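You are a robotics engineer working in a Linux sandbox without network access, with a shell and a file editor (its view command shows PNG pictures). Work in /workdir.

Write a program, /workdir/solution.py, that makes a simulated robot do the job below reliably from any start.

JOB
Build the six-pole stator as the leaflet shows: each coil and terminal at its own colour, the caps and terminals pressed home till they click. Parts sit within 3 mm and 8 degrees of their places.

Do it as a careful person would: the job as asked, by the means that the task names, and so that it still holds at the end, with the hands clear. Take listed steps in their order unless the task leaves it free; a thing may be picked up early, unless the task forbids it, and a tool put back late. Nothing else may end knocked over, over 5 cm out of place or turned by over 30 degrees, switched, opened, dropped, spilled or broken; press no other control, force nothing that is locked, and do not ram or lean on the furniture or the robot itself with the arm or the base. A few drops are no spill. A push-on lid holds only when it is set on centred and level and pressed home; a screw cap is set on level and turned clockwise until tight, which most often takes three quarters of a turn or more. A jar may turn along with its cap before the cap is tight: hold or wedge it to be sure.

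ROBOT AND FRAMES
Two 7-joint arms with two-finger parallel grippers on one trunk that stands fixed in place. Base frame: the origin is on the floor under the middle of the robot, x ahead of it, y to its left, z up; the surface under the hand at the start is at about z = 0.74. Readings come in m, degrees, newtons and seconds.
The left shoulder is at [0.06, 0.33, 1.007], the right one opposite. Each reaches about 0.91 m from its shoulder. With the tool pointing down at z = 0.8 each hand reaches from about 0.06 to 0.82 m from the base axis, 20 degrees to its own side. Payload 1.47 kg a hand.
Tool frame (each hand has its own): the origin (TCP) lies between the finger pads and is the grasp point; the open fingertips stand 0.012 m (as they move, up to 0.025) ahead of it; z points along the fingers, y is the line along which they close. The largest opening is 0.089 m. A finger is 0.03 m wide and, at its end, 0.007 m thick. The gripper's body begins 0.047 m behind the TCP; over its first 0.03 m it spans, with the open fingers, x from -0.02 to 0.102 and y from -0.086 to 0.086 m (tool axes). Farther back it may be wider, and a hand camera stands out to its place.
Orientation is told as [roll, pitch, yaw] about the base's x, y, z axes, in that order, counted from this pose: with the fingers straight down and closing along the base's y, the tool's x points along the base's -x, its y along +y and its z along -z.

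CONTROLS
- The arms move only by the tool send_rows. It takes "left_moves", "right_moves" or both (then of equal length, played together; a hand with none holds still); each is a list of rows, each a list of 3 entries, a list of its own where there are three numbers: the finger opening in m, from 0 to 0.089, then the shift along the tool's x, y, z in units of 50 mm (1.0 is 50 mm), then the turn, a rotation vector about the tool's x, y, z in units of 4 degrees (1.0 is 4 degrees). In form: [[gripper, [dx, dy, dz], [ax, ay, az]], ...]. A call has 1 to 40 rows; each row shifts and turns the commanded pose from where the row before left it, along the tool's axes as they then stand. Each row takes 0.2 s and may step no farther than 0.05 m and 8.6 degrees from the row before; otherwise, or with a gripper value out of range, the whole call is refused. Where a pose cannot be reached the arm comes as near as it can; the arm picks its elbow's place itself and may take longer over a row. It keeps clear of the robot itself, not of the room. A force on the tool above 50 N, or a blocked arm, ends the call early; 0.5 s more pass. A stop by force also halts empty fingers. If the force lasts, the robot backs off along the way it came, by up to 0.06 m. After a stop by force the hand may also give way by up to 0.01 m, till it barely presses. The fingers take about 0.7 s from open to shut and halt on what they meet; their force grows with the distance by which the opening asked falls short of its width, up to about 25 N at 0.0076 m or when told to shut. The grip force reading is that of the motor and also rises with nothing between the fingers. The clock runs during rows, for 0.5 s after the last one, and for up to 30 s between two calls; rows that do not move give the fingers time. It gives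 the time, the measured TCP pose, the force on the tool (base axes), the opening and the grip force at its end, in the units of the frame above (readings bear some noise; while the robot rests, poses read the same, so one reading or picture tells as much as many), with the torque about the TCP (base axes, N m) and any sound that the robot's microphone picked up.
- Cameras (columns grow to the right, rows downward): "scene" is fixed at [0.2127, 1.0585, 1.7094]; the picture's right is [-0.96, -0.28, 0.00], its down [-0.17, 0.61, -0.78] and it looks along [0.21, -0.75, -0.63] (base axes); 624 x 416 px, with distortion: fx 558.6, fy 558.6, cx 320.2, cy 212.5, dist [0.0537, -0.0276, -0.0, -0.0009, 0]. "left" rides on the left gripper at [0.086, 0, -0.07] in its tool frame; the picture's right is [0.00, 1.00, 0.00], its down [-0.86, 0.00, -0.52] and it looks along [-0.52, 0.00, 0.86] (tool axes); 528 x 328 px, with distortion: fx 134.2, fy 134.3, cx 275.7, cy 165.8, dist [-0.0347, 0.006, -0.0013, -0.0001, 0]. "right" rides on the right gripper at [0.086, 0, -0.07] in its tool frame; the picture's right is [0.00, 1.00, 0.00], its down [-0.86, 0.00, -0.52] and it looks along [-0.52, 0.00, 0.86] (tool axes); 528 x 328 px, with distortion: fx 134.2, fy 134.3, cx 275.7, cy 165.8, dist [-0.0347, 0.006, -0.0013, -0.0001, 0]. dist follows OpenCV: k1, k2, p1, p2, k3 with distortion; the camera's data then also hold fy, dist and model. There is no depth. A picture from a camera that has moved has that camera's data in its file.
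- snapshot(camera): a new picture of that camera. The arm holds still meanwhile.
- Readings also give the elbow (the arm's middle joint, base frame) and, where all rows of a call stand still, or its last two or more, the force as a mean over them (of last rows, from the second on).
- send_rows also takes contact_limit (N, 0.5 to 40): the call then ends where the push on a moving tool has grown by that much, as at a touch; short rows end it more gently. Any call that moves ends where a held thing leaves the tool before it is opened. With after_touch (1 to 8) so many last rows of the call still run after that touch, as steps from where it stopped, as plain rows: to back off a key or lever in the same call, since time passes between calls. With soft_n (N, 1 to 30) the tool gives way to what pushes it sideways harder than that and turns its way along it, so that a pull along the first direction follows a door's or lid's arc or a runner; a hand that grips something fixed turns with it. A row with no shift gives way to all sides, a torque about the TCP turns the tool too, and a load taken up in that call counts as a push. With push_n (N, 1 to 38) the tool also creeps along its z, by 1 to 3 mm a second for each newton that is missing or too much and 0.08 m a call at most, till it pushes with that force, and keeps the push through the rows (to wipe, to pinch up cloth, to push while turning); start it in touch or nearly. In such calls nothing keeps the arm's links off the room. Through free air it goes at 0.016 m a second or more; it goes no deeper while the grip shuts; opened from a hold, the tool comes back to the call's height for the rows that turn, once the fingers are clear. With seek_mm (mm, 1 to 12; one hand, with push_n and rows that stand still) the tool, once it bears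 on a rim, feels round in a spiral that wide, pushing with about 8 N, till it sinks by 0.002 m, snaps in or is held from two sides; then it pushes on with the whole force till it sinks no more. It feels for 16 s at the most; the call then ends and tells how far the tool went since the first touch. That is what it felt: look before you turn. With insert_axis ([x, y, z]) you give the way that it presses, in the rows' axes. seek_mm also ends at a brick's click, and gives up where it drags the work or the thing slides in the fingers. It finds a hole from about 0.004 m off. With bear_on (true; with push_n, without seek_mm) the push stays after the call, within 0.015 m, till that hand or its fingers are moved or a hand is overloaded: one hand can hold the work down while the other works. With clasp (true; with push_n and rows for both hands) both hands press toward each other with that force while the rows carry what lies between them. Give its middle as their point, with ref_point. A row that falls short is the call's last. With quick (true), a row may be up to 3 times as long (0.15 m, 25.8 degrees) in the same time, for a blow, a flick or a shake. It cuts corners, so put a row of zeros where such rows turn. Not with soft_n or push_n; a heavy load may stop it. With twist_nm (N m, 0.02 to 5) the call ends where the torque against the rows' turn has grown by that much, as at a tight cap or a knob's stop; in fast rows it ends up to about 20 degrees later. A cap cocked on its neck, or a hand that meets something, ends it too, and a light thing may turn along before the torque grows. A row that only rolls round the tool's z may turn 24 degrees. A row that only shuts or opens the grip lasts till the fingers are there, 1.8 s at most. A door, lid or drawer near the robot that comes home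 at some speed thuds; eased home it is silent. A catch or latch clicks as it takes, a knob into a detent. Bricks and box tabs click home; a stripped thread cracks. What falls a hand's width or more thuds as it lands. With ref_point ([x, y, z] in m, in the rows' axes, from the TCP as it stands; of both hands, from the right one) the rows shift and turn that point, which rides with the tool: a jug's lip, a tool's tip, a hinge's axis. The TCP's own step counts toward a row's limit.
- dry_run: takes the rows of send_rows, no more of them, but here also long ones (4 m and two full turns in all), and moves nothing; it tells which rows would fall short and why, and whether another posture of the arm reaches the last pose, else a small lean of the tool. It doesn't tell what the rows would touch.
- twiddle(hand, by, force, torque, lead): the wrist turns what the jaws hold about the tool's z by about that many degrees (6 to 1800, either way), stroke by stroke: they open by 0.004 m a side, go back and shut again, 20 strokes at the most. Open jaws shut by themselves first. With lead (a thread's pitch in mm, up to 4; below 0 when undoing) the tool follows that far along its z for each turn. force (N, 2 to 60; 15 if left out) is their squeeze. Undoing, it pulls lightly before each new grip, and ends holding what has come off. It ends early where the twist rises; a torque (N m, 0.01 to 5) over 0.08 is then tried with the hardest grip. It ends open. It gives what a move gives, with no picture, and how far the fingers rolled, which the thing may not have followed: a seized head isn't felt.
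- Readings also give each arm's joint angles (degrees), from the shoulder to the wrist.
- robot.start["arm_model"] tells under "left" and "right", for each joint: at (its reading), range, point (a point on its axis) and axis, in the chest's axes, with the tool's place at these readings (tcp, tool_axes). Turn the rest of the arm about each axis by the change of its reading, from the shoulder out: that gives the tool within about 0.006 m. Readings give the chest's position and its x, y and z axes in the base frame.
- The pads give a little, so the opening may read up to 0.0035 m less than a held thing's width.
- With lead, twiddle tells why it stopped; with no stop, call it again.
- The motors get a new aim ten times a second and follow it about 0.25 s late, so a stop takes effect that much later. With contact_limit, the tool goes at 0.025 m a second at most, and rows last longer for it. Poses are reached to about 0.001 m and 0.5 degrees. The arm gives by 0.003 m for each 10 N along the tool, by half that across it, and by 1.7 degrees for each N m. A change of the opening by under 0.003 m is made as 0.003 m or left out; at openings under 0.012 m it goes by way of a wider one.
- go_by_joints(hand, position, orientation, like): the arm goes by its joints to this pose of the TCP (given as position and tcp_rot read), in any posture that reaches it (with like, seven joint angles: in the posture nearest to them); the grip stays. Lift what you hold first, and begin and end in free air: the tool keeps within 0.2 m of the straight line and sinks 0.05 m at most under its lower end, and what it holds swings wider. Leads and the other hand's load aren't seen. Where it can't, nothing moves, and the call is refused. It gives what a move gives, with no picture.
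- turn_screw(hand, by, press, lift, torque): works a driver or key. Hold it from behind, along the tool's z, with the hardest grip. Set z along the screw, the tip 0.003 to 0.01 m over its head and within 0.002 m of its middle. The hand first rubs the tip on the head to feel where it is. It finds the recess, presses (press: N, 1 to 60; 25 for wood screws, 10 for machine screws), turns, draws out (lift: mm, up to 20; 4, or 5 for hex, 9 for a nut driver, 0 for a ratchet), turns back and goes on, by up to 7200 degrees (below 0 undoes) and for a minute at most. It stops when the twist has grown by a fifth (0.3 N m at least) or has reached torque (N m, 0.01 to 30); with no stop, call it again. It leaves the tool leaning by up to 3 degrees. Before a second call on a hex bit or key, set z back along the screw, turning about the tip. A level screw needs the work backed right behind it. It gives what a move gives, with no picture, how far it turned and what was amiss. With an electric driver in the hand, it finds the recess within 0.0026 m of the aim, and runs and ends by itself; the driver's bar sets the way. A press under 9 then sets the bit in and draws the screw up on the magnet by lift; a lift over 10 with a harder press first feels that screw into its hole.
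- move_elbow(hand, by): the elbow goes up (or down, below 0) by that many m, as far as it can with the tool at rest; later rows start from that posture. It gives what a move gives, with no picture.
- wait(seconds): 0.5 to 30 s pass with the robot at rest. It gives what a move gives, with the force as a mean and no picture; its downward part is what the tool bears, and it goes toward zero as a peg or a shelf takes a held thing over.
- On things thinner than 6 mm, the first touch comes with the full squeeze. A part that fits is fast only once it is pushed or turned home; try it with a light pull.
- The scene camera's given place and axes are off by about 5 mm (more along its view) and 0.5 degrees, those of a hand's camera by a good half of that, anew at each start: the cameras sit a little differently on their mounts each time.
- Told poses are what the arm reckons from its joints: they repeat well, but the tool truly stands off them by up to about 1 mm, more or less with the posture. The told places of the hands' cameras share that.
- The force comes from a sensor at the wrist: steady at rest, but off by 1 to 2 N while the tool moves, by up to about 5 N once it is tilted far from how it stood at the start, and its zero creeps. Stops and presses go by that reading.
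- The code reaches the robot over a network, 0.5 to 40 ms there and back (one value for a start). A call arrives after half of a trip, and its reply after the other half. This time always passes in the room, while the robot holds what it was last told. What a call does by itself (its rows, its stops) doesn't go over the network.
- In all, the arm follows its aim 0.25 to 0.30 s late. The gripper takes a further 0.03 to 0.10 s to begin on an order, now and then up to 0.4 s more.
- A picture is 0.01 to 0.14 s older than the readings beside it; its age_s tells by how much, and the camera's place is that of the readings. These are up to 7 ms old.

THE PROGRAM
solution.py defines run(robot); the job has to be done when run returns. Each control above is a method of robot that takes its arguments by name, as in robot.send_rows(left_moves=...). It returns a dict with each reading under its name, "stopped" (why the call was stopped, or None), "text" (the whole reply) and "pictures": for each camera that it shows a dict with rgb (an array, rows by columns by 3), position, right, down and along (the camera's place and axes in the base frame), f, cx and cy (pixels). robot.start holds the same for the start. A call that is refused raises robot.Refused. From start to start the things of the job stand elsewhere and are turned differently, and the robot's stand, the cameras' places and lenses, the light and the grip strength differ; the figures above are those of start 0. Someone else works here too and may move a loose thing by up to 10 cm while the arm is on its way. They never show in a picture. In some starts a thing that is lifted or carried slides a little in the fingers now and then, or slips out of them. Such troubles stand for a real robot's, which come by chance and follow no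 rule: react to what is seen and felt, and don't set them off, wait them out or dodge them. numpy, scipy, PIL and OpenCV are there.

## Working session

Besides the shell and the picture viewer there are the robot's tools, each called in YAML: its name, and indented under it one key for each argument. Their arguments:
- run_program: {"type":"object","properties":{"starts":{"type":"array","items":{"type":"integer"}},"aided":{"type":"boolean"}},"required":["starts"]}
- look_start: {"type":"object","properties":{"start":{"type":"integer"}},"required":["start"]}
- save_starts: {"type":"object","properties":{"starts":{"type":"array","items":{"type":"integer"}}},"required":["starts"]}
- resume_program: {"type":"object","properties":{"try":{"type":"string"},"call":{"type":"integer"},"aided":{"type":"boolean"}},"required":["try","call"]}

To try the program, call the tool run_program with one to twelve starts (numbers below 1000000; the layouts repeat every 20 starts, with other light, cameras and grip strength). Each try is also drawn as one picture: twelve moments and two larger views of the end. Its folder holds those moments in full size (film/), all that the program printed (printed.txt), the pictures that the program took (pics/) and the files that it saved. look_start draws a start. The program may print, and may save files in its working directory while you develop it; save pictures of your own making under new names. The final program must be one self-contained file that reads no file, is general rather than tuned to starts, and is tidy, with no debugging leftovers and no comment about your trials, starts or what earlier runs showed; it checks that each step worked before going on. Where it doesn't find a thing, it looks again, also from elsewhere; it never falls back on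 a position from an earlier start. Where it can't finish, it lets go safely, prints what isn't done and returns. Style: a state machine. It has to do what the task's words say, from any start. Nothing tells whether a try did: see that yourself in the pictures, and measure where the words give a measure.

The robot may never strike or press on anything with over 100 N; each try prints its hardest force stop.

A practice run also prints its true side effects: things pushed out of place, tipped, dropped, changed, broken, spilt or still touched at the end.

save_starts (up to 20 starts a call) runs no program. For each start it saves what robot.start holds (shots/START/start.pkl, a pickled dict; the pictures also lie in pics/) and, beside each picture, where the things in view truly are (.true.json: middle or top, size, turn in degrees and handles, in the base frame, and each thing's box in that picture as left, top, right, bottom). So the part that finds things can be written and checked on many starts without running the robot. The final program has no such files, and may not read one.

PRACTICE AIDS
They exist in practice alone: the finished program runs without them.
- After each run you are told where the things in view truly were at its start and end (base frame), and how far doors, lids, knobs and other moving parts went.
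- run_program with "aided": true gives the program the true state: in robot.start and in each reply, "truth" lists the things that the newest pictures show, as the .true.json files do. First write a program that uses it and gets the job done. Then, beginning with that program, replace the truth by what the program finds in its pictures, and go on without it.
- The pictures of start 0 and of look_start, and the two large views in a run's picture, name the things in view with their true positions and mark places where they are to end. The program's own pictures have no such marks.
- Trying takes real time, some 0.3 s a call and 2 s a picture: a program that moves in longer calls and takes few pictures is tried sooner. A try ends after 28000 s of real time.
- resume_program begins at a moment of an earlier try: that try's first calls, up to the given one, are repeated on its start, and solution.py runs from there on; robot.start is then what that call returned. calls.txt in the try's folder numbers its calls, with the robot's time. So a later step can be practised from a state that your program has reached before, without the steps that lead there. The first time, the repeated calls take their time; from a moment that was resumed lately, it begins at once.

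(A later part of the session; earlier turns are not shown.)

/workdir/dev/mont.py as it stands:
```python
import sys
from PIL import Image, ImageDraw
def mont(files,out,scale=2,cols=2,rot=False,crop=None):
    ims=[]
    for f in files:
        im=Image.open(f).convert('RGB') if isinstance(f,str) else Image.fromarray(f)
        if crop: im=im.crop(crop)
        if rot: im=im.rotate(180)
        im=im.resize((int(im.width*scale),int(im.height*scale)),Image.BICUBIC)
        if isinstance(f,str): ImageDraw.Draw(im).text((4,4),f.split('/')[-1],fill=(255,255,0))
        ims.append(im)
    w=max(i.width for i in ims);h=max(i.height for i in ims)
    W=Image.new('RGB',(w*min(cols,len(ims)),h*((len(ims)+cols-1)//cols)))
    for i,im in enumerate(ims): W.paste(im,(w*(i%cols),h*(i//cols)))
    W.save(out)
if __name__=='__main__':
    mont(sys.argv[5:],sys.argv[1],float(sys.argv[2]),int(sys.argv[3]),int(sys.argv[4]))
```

View /tmp/a.png

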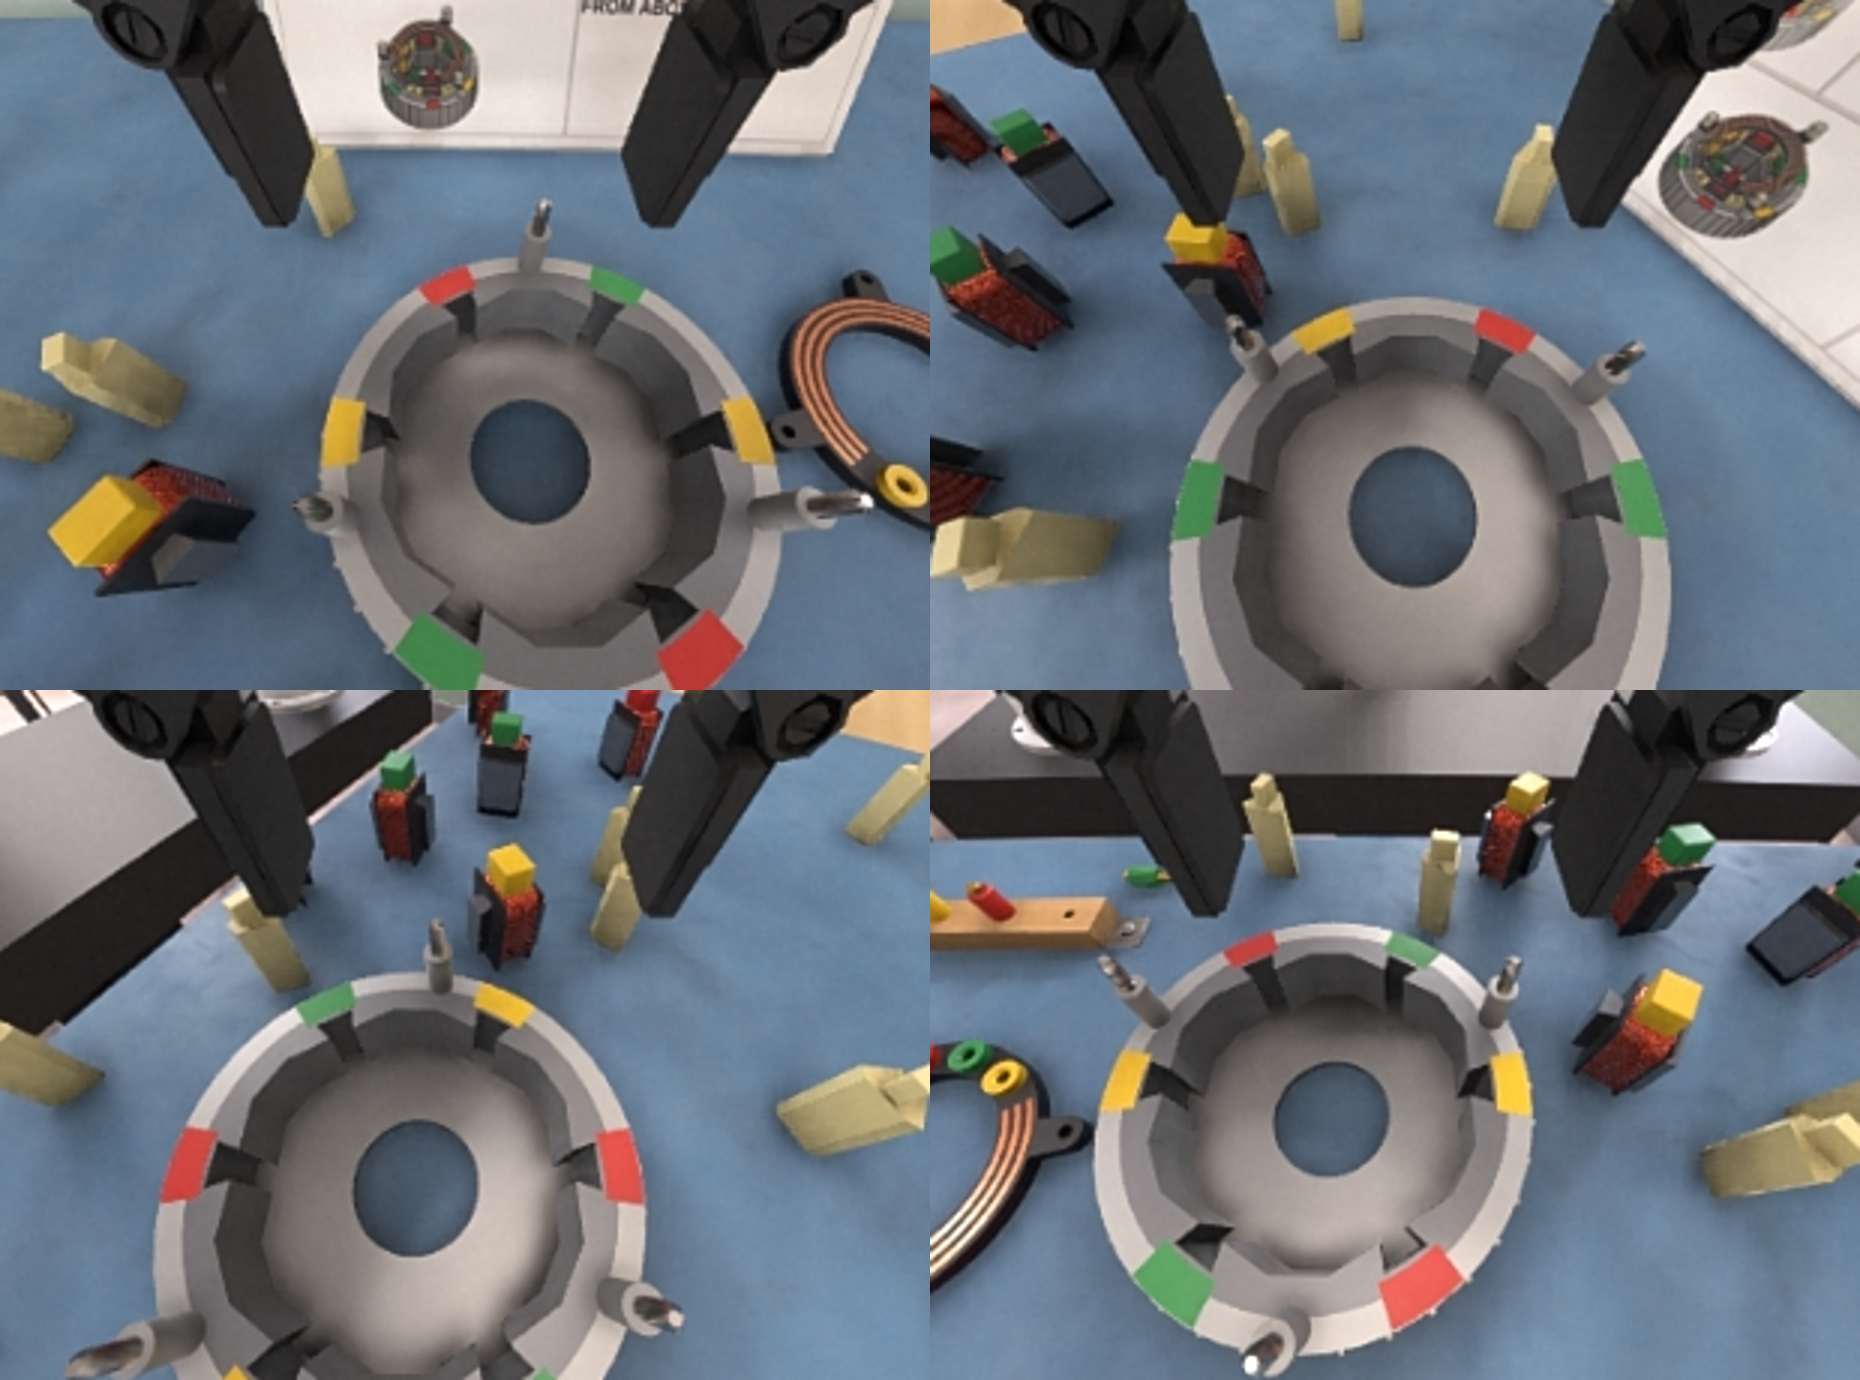

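```bash
cd /workdir/runs/004_start1; python3 - <<'E'
import pickle,sys
sys.path.insert(0,'/workdir/dev')
from mont import mont
S=pickle.load(open('shots.pkl','rb'))
mont([s['pic']['rgb'] for s in S[9:14]]+[S[14]['pic']['rgb'][:,:][__import__('numpy').clip(__import__('numpy').arange(328)-75,0,327)]],'/tmp/a.png',6,3,True,crop=(225,115,325,225))
mont([s['pic']['rgb'] for s in S[15:20]]+[S[20]['pic']['rgb'][:,:][__import__('numpy').clip(__import__('numpy').arange(328)-75,0,327)]],'/tmp/b.png',6,3,True,crop=(225,125,325,215))
mont([s['pic']['rgb'] for s in S[21:24]],'/tmp/c.png',6,3,True,crop=(225,160,325,270))
E
```

```text
(no output)
```

View /tmp/a.png

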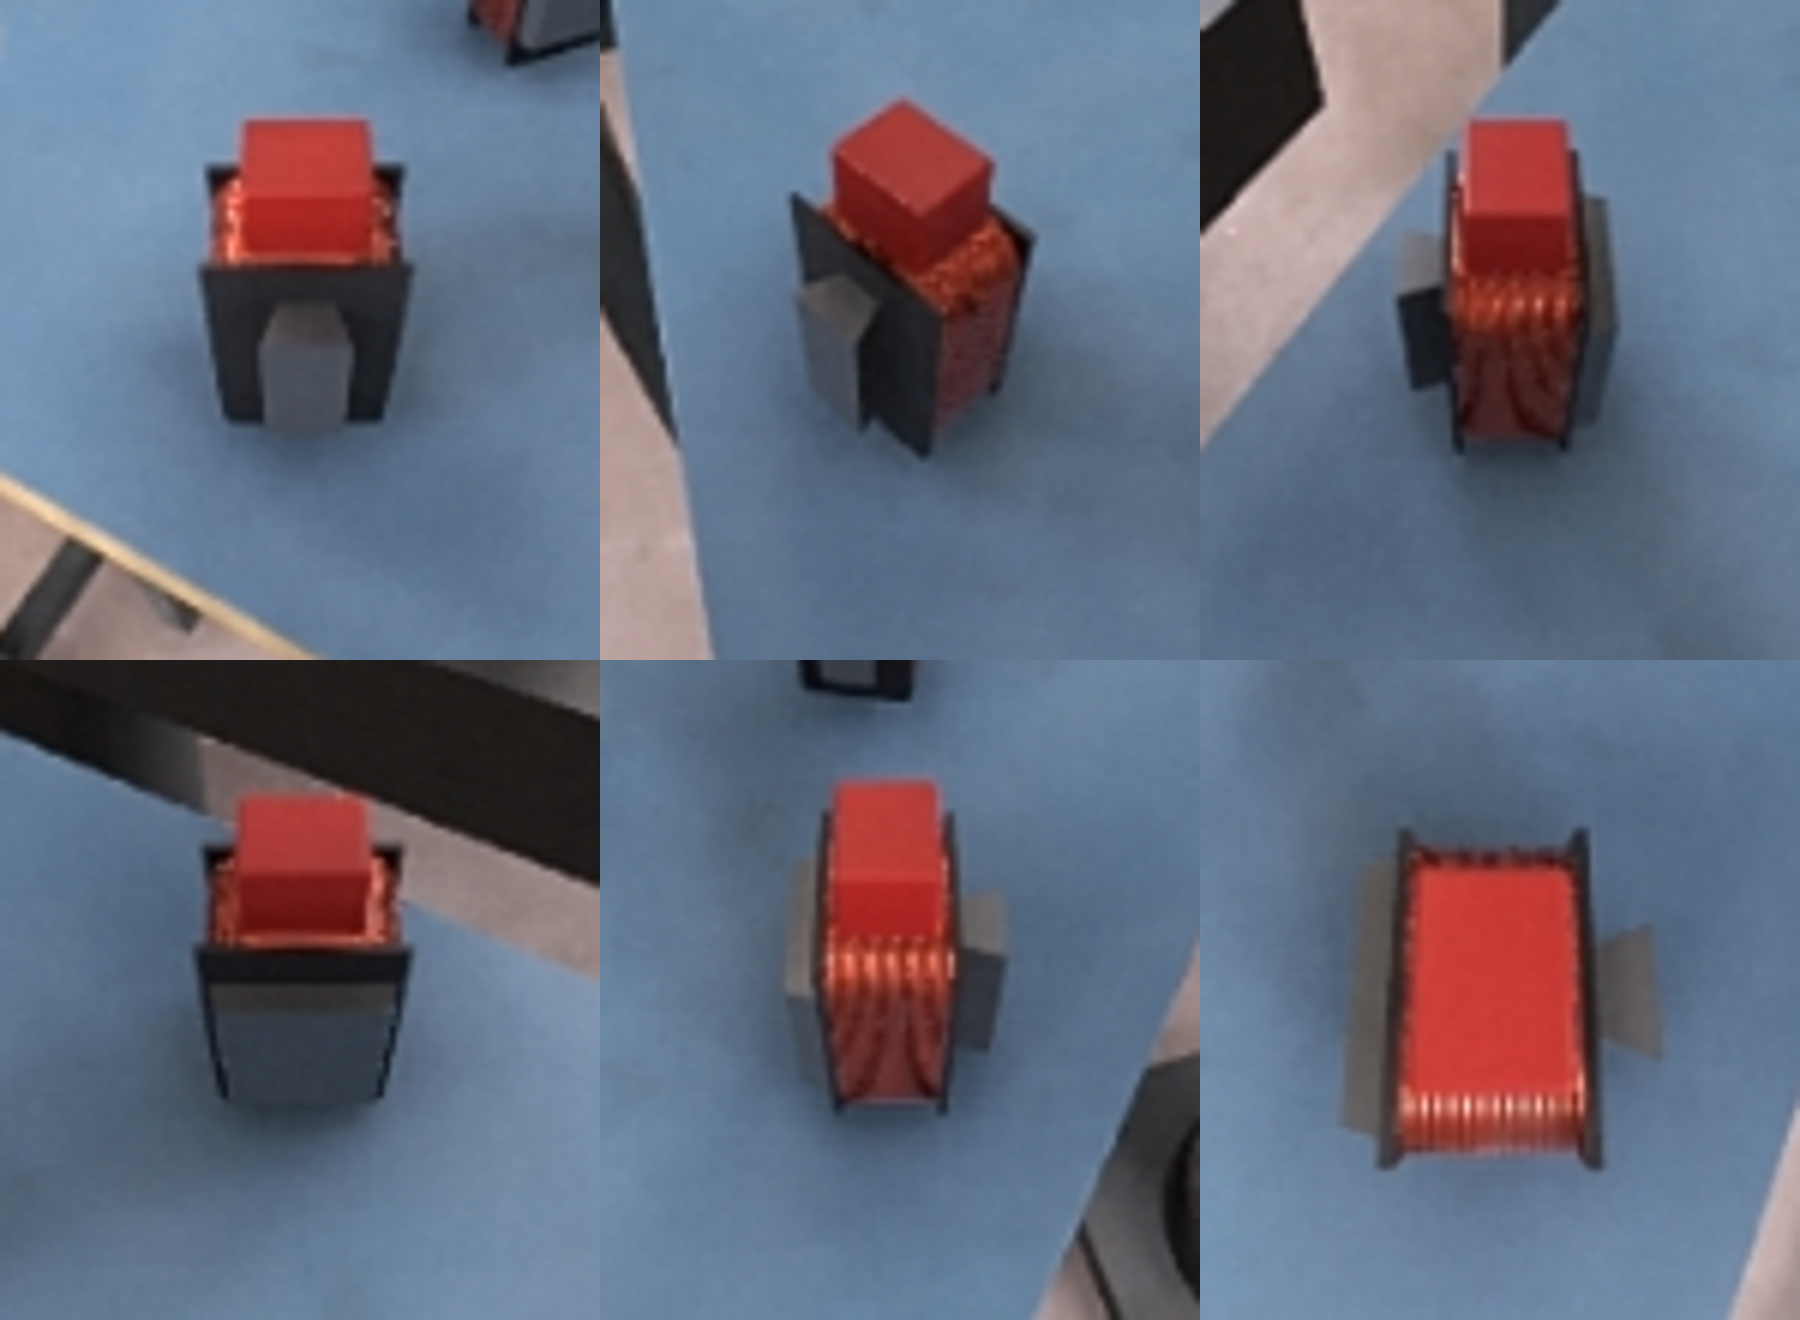

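View /tmp/b.png

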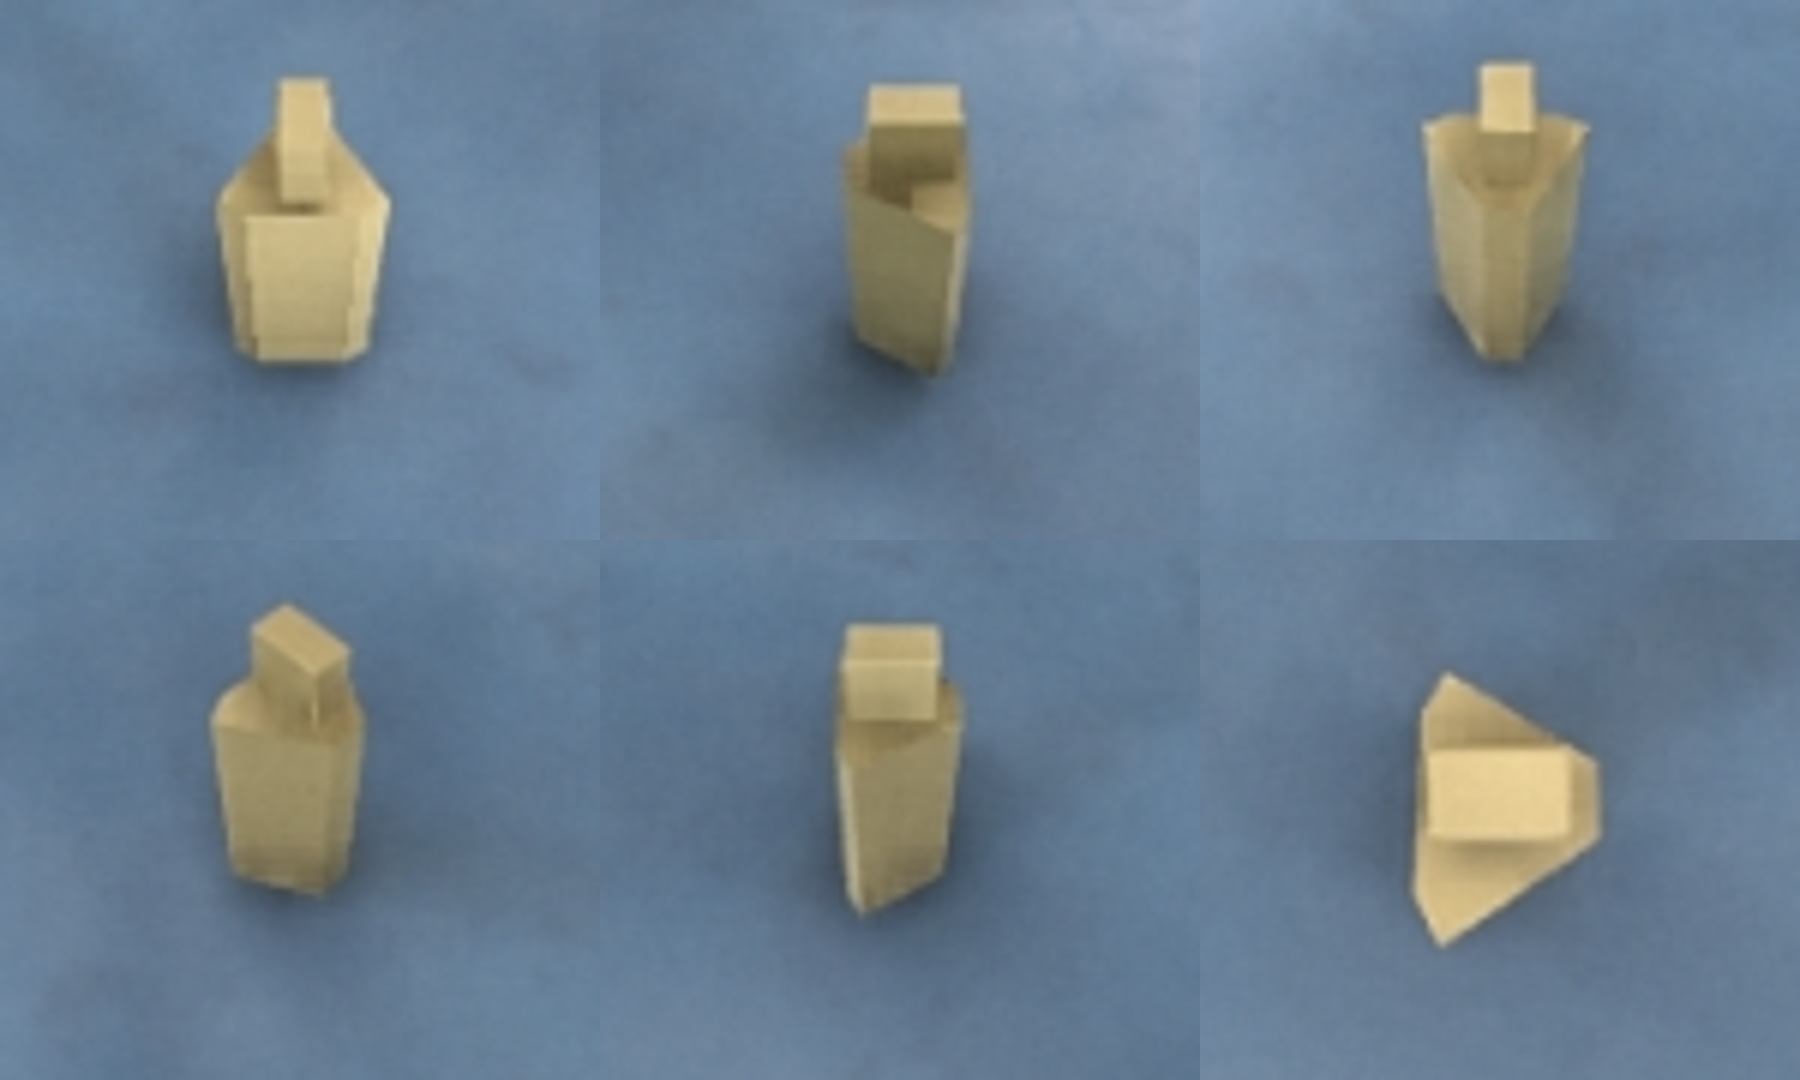

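View /tmp/c.png

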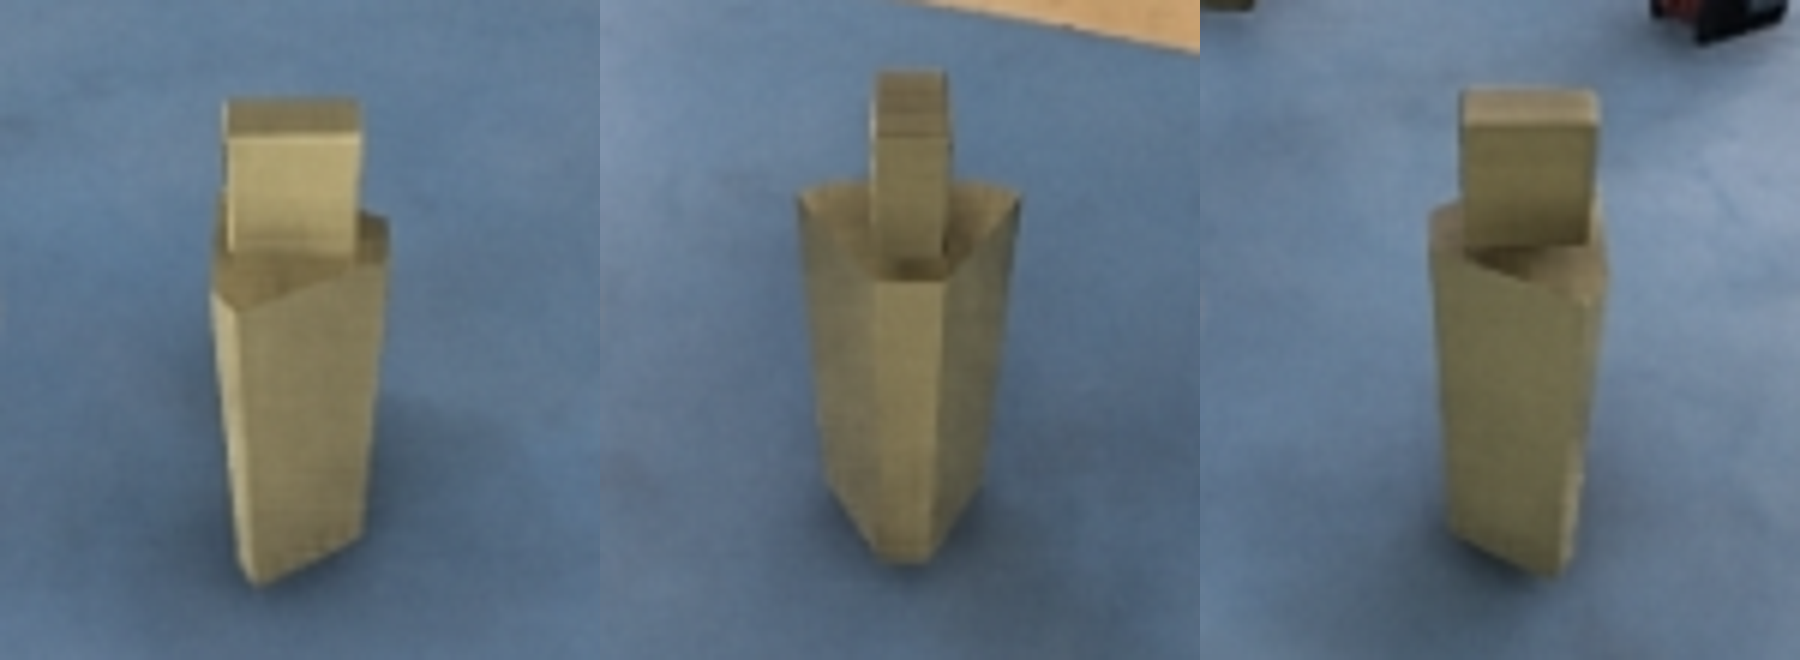

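```bash
cd /workdir/runs/004_start1; python3 - <<'E'
import pickle,sys
sys.path.insert(0,'/workdir/dev')
from mont import mont
S=pickle.load(open('shots.pkl','rb'))
mont([s['pic']['rgb'] for s in S[33:37]],'/tmp/a.png',4.5,2,True,crop=(180,60,380,220))
mont([s['pic']['rgb'] for s in S[37:42]],'/tmp/b.png',3.2,3,True,crop=(180,90,380,240))
mont([s['pic']['rgb'] for s in S[42:48]],'/tmp/c.png',3.2,3,True,crop=(180,150,380,300))
print([s['last']['right_width'] for s in S[42:48]])
E
```

```text
[0.0888, 0.06, 0.04, 0.0248, 0.012, 0.0]
```

View /tmp/a.png

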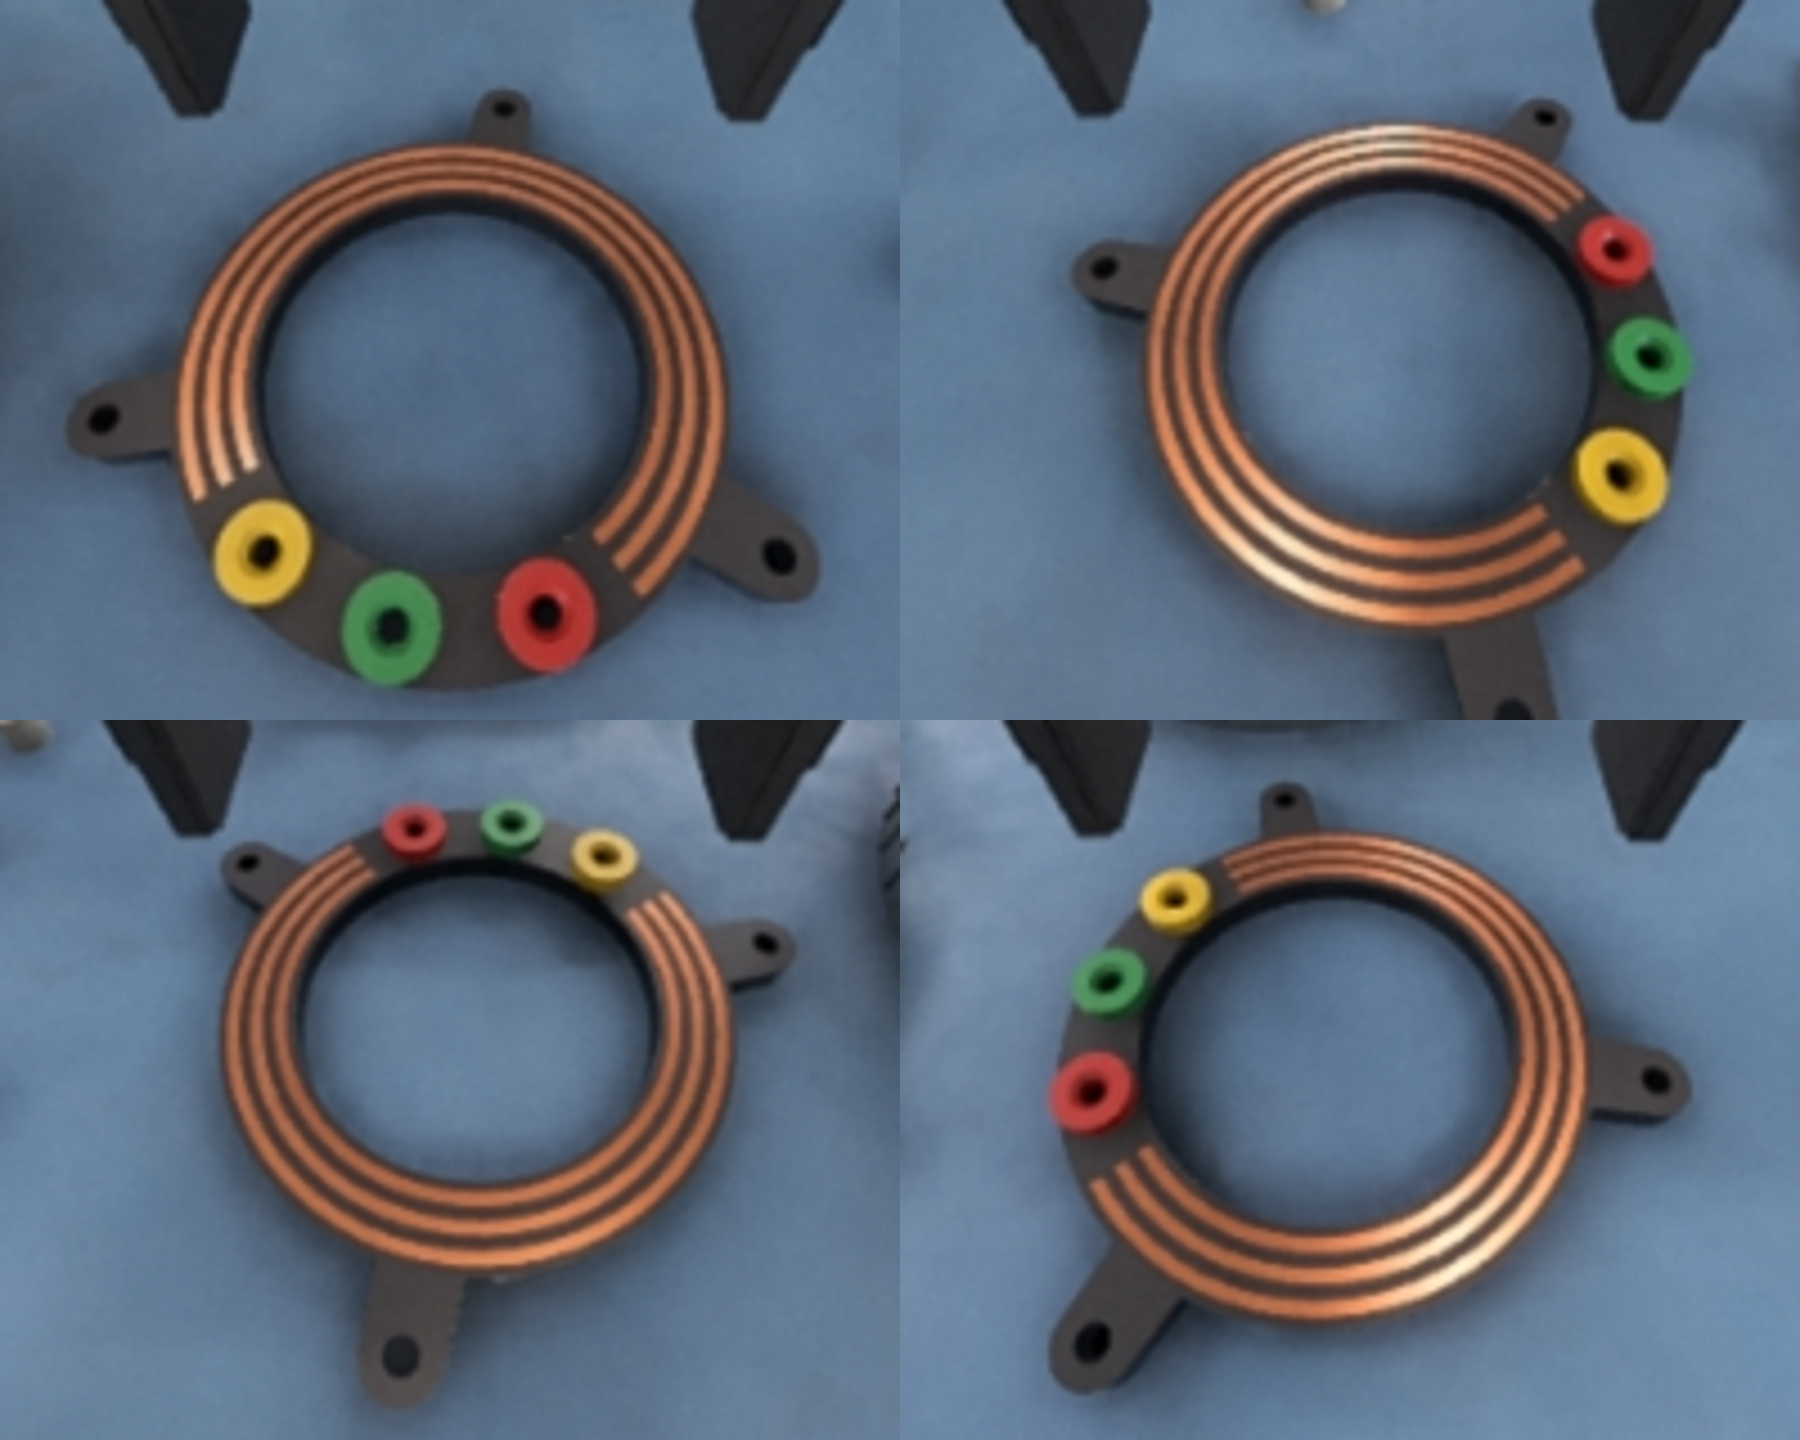

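View /tmp/b.png

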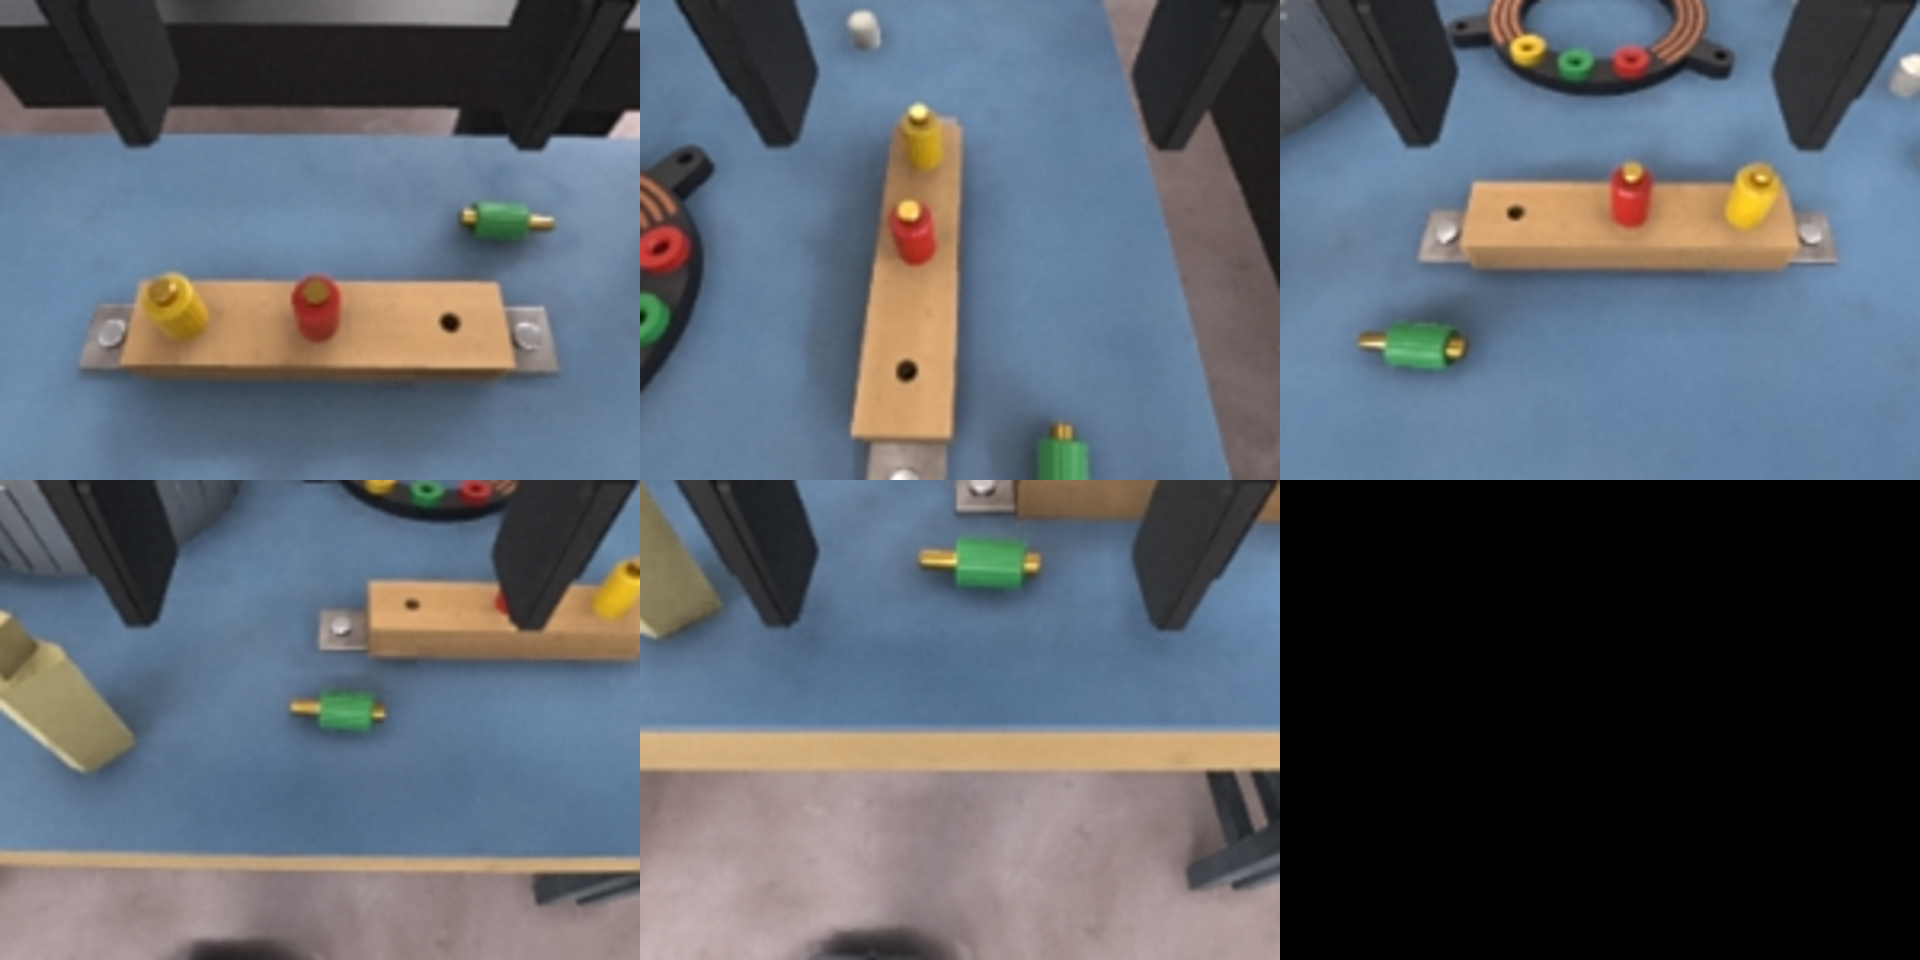

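View /tmp/c.png

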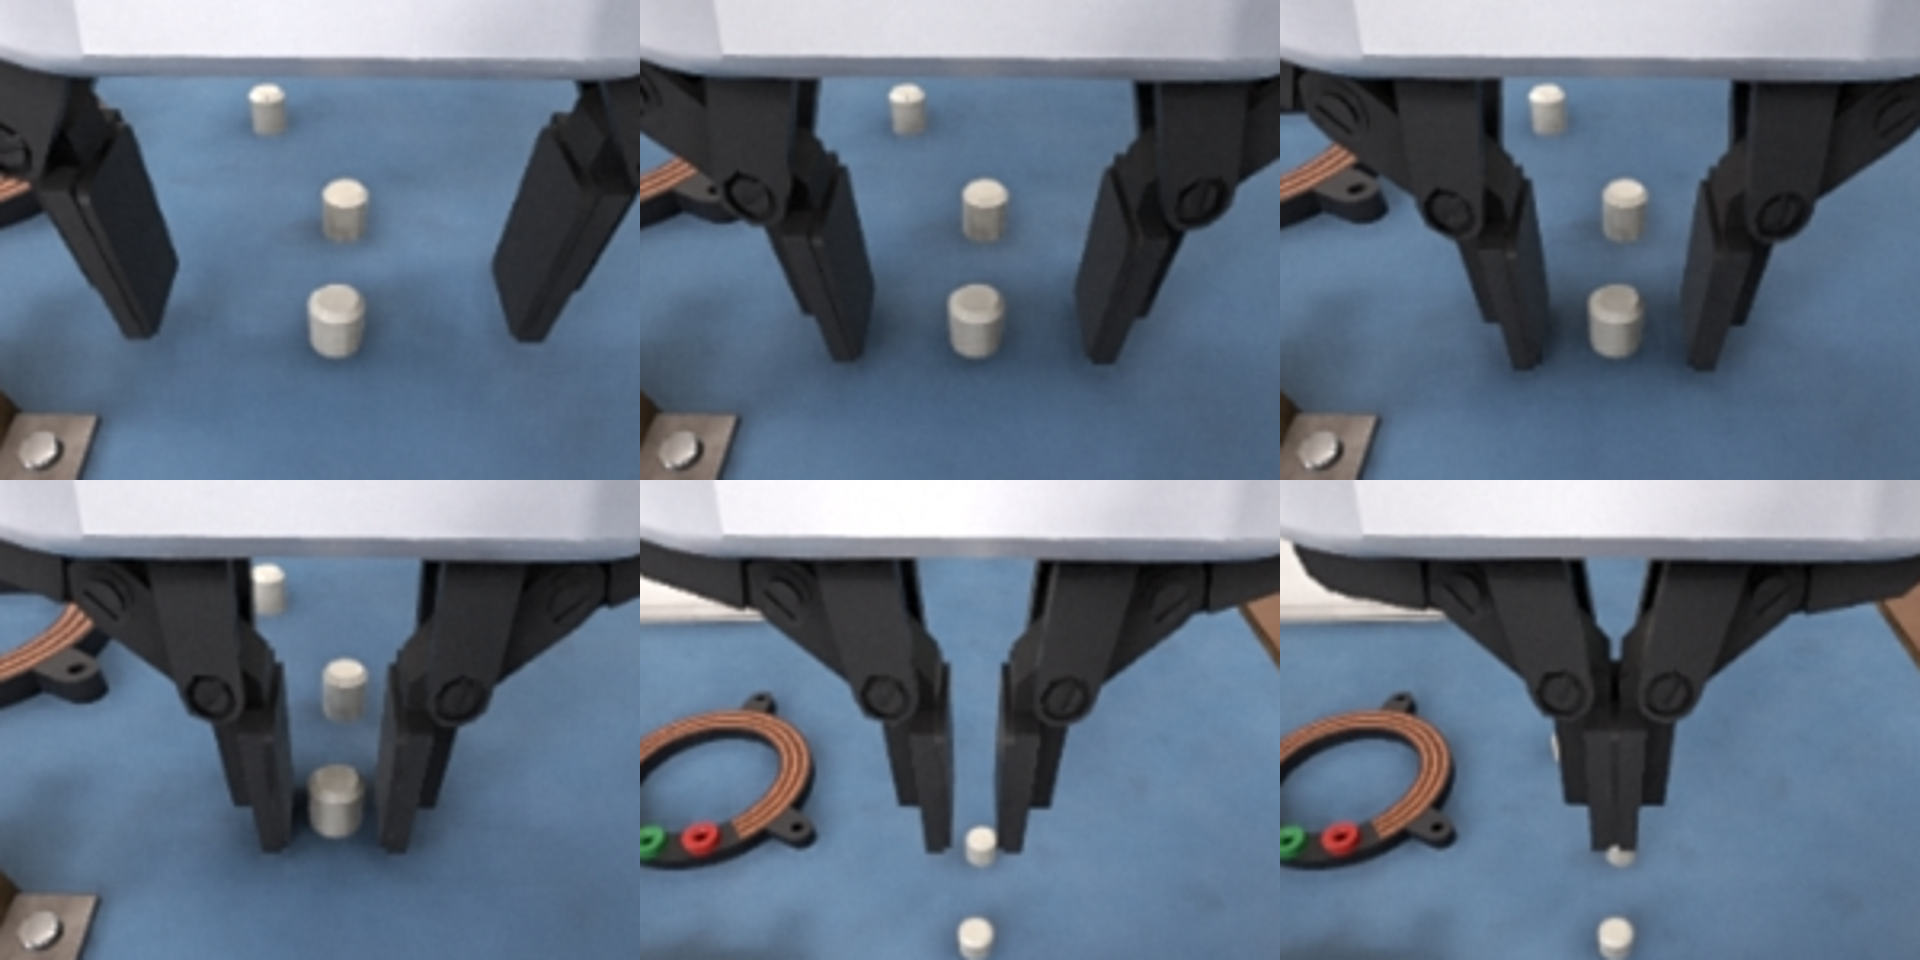

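```bash
cd /workdir && cat > dev/geo.py <<'E'
import numpy as np, cv2, pickle
from scipy.spatial.transform import Rotation as Rot
from scipy.optimize import least_squares
from scipy import ndimage as ndi
class Cam:
    def __init__(s,pic,corr=None):
        s.pic=pic; s.rgb=pic['rgb']
        R=np.array([pic['right'],pic['down'],pic['along']],float).T
        u,_,vt=np.linalg.svd(R); s.R=u@vt; s.p=np.array(pic['position'],float)
        if corr is not None:
            s.p=s.p+s.R@corr[:3]; s.R=s.R@Rot.from_rotvec(corr[3:6]).as_matrix()
        s.f=np.array([pic['f'],pic.get('fy',pic['f'])]); s.c=np.array([pic['cx'],pic['cy']],float); s.d=np.array(pic.get('dist',np.zeros(5)),float)
        if corr is not None and len(corr)>6:
            s.f=s.f*(1+corr[6]); s.c=s.c+corr[7:9]
    def dis(s,x,y):
        k1,k2,p1,p2,k3=s.d; r2=x*x+y*y; g=1+r2*(k1+r2*(k2+r2*k3))
        return x*g+2*p1*x*y+p2*(r2+2*x*x), y*g+p1*(r2+2*y*y)+2*p2*x*y
    def proj(s,P):
        Q=(np.asarray(P)-s.p)@s.R; z=np.maximum(Q[...,2],1e-4)
        return np.stack(s.dis(Q[...,0]/z,Q[...,1]/z),-1)*s.f+s.c
    def ray(s,uv):
        t=(np.asarray(uv,float)-s.c)/s.f; q=t.copy()
        for i in range(12):
            q=q+t-np.stack(s.dis(q[...,0],q[...,1]),-1)
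        return np.concatenate([q,np.ones(q.shape[:-1]+(1,))],-1)@s.R.T
    def hit(s,uv,z):
        d=s.ray(uv); return s.p+d*((z-s.p[2])/d[...,2])[...,None]
    def ortho(s,c,z,half,res,yaw=0):
        g=np.arange(-half,half+1e-9,res); X,Y=np.meshgrid(g,-g); a=np.radians(yaw)
        P=np.stack([c[0]+X*np.cos(a)-Y*np.sin(a),c[1]+X*np.sin(a)+Y*np.cos(a),np.full_like(X,z)],-1)
        uv=s.proj(P).astype(np.float32)
        return cv2.remap(s.rgb,uv[...,0],uv[...,1],cv2.INTER_CUBIC),P
E
cat > /tmp/t.py <<'E'
import sys; sys.path.insert(0,'/workdir/dev')
from geo import *
S=pickle.load(open('/workdir/runs/004_start1/shots.pkl','rb'))
H=[s for s in S if s['tag']=='H']
def marks(cam,c,z):
    im,P=cam.ortho(c,z,0.1,0.00025)
    f=im.astype(float); r,g,b=f[...,0],f[...,1],f[...,2]
    out=[]
    for nm,sc in (('y',np.minimum(r,g)-b-0.0*r),('g',g-np.maximum(r,b)),('r',r-np.maximum(g,b)-(g-b).clip(0))):
        m=sc>{'y':70,'g':25,'r':70}[nm]
        l,n=ndi.label(m)
        for i in range(1,n+1):
            k=l==i
            if k.sum()<1500 or k.sum()>4000: continue
            lev=np.median(sc[ndi.binary_erosion(k,iterations=4)]) if ndi.binary_erosion(k,iterations=4).any() else 0
            k2=ndi.binary_dilation(k,iterations=6)&(sc>lev/2)
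            q=P[k2].mean(0); d=q[:2]-c
            if abs(np.hypot(*d)-0.074)<0.008: out.append((nm,q,k2.sum()*0.0625))
    return out
c=np.array([0.473,0.0])
obs=[]
for i,s in enumerate(H):
    cam=Cam(s['pic']); M=marks(cam,c,0.79)
    print(i,[(n,round(np.degrees(np.arctan2(*(q[:2]-c)[::-1]))),round(np.hypot(*(q[:2]-c))*1e3,1),round(a)) for n,q,a in M])
    for n,q,a in M:
        k=int(round((np.degrees(np.arctan2(*(q[:2]-c)[::-1]))-30)/60))%6
        obs.append((i,k,cam.proj(q)))
pickle.dump(obs,open('/tmp/obs.pkl','wb'))
def res(x,intr=False):
    out=[]
    cams=[Cam(s['pic'],np.r_[x[5:11] if s['cam']=='left' else x[11:17],x[17:20] if intr else []]) for s in H]
    for i,k,uv in obs:
        a=x[2]+np.radians(60*k); P=[x[0]+x[3]*np.cos(a),x[1]+x[3]*np.sin(a),x[4]]
        out.append(cams[i].proj(P)-uv)
    return np.ravel(out)
for intr in (False,True):
    x0=np.r_[c,np.radians(30),0.074,0.79,np.zeros(15)]
    pr=lambda x: np.r_[x[5:8]/0.03,x[11:14]/0.03,x[17:20]*1e-3]
    r=least_squares(lambda x:np.r_[res(x,intr),pr(x)],x0,loss='soft_l1',f_scale=0.3,x_scale='jac')
    x=r.x; np.set_printoptions(precision=4,suppress=True,linewidth=150)
    print(x[:2],np.degrees(x[2]),x[3:5],'\nL',x[5:8]*1e3,np.degrees(x[8:11]),'R',x[11:14]*1e3,np.degrees(x[14:17]),x[17:])
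    e=res(x,intr).reshape(-1,2); print('rms',e.std(), np.median(abs(e)))
    for i in range(len(H)):
        ee=e[[j for j,o in enumerate(obs) if o[0]==i]]
        print(i,ee.mean(0).round(2),ee.std(0).round(2),end=' | ')
    print()
E
python3 /tmp/t.py
```

```text
0 []
1 []
2 []
3 []
4 []
5 []
6 []
7 []
8 []
9 []
10 []
11 []
12 []
13 []
14 []
15 []
16 []
17 []
[0.473 0.   ] 29.999999999999996 [0.074 0.79 ] 
L [0. 0. 0.] [0. 0. 0.] R [0. 0. 0.] [0. 0. 0.] [0. 0. 0.]
rms nan nan
0 [nan nan] [nan nan] | 1 [nan nan] [nan nan] | 2 [nan nan] [nan nan] | 3 [nan nan] [nan nan] | 4 [nan nan] [nan nan] | 5 [nan nan] [nan nan] | 6 [nan nan] [nan nan] | 7 [nan nan] [nan nan] | 8 [nan nan] [nan nan] | 9 [nan nan] [nan nan] | 10 [nan nan] [nan nan] | 11 [nan nan] [nan nan] | 12 [nan nan] [nan nan] | 13 [nan nan] [nan nan] | 14 [nan nan] [nan nan] | 15 [nan nan] [nan nan] | 16 [nan nan] [nan nan] | 17 [nan nan] [nan nan] | 
[0.473 0.   ] 29.999999999999996 [0.074 0.79 ] 
L [0. 0. 0.] [0. 0. 0.] R [0. 0. 0.] [0. 0. 0.] [0. 0. 0.]
rms nan nan
0 [nan nan] [nan nan] | 1 [nan nan] [nan nan] | 2 [nan nan] [nan nan] | 3 [nan nan] [nan nan] | 4 [nan nan] [nan nan] | 5 [nan nan] [nan nan] | 6 [nan nan] [nan nan] | 7 [nan nan] [nan nan] | 8 [nan nan] [nan nan] | 9 [nan nan] [nan nan] | 10 [nan nan] [nan nan] | 11 [nan nan] [nan nan] | 12 [nan nan] [nan nan] | 13 [nan nan] [nan nan] | 14 [nan nan] [nan nan] | 15 [nan nan] [nan nan] | 16 [nan nan] [nan nan] | 17 [nan nan] [nan nan] | 
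numpy/_core/_methods.py:222: RuntimeWarning: Degrees of freedom <= 0 for slice
  ret = _var(a, axis=axis, dtype=dtype, out=out, ddof=ddof,
numpy/_core/_methods.py:180: RuntimeWarning: invalid value encountered in divide
  arrmean = um.true_divide(arrmean, div, out=arrmean,
numpy/_core/_methods.py:214: RuntimeWarning: invalid value encountered in scalar divide
  ret = ret.dtype.type(ret / rcount)
numpy/_core/fromnumeric.py:3860: RuntimeWarning: Mean of empty slice.
  return _methods._mean(a, axis=axis, dtype=dtype,
numpy/_core/_methods.py:144: RuntimeWarning: invalid value encountered in scalar divide
  ret = ret.dtype.type(ret / rcount)
/tmp/t.py:45: RuntimeWarning: Mean of empty slice.
  print(i,ee.mean(0).round(2),ee.std(0).round(2),end=' | ')
numpy/_core/_methods.py:136: RuntimeWarning: invalid value encountered in divide
  ret = um.true_divide(
numpy/_core/_methods.py:211: RuntimeWarning: invalid value encountered in divide
  ret = um.true_divide(
```

```bash
cd /workdir && cat > /tmp/t2.py <<'E'
import sys; sys.path.insert(0,'/workdir/dev')
from geo import *
from mont import mont
S=pickle.load(open('/workdir/runs/004_start1/shots.pkl','rb'))
H=[s for s in S if s['tag']=='H']
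mont([Cam(s['pic']).ortho([0.473,0],0.79,0.125,0.0005)[0] for s in H[:6]],'/tmp/a.png',1,3)
E
python3 /tmp/t2.py
```

```text
(no output)
```

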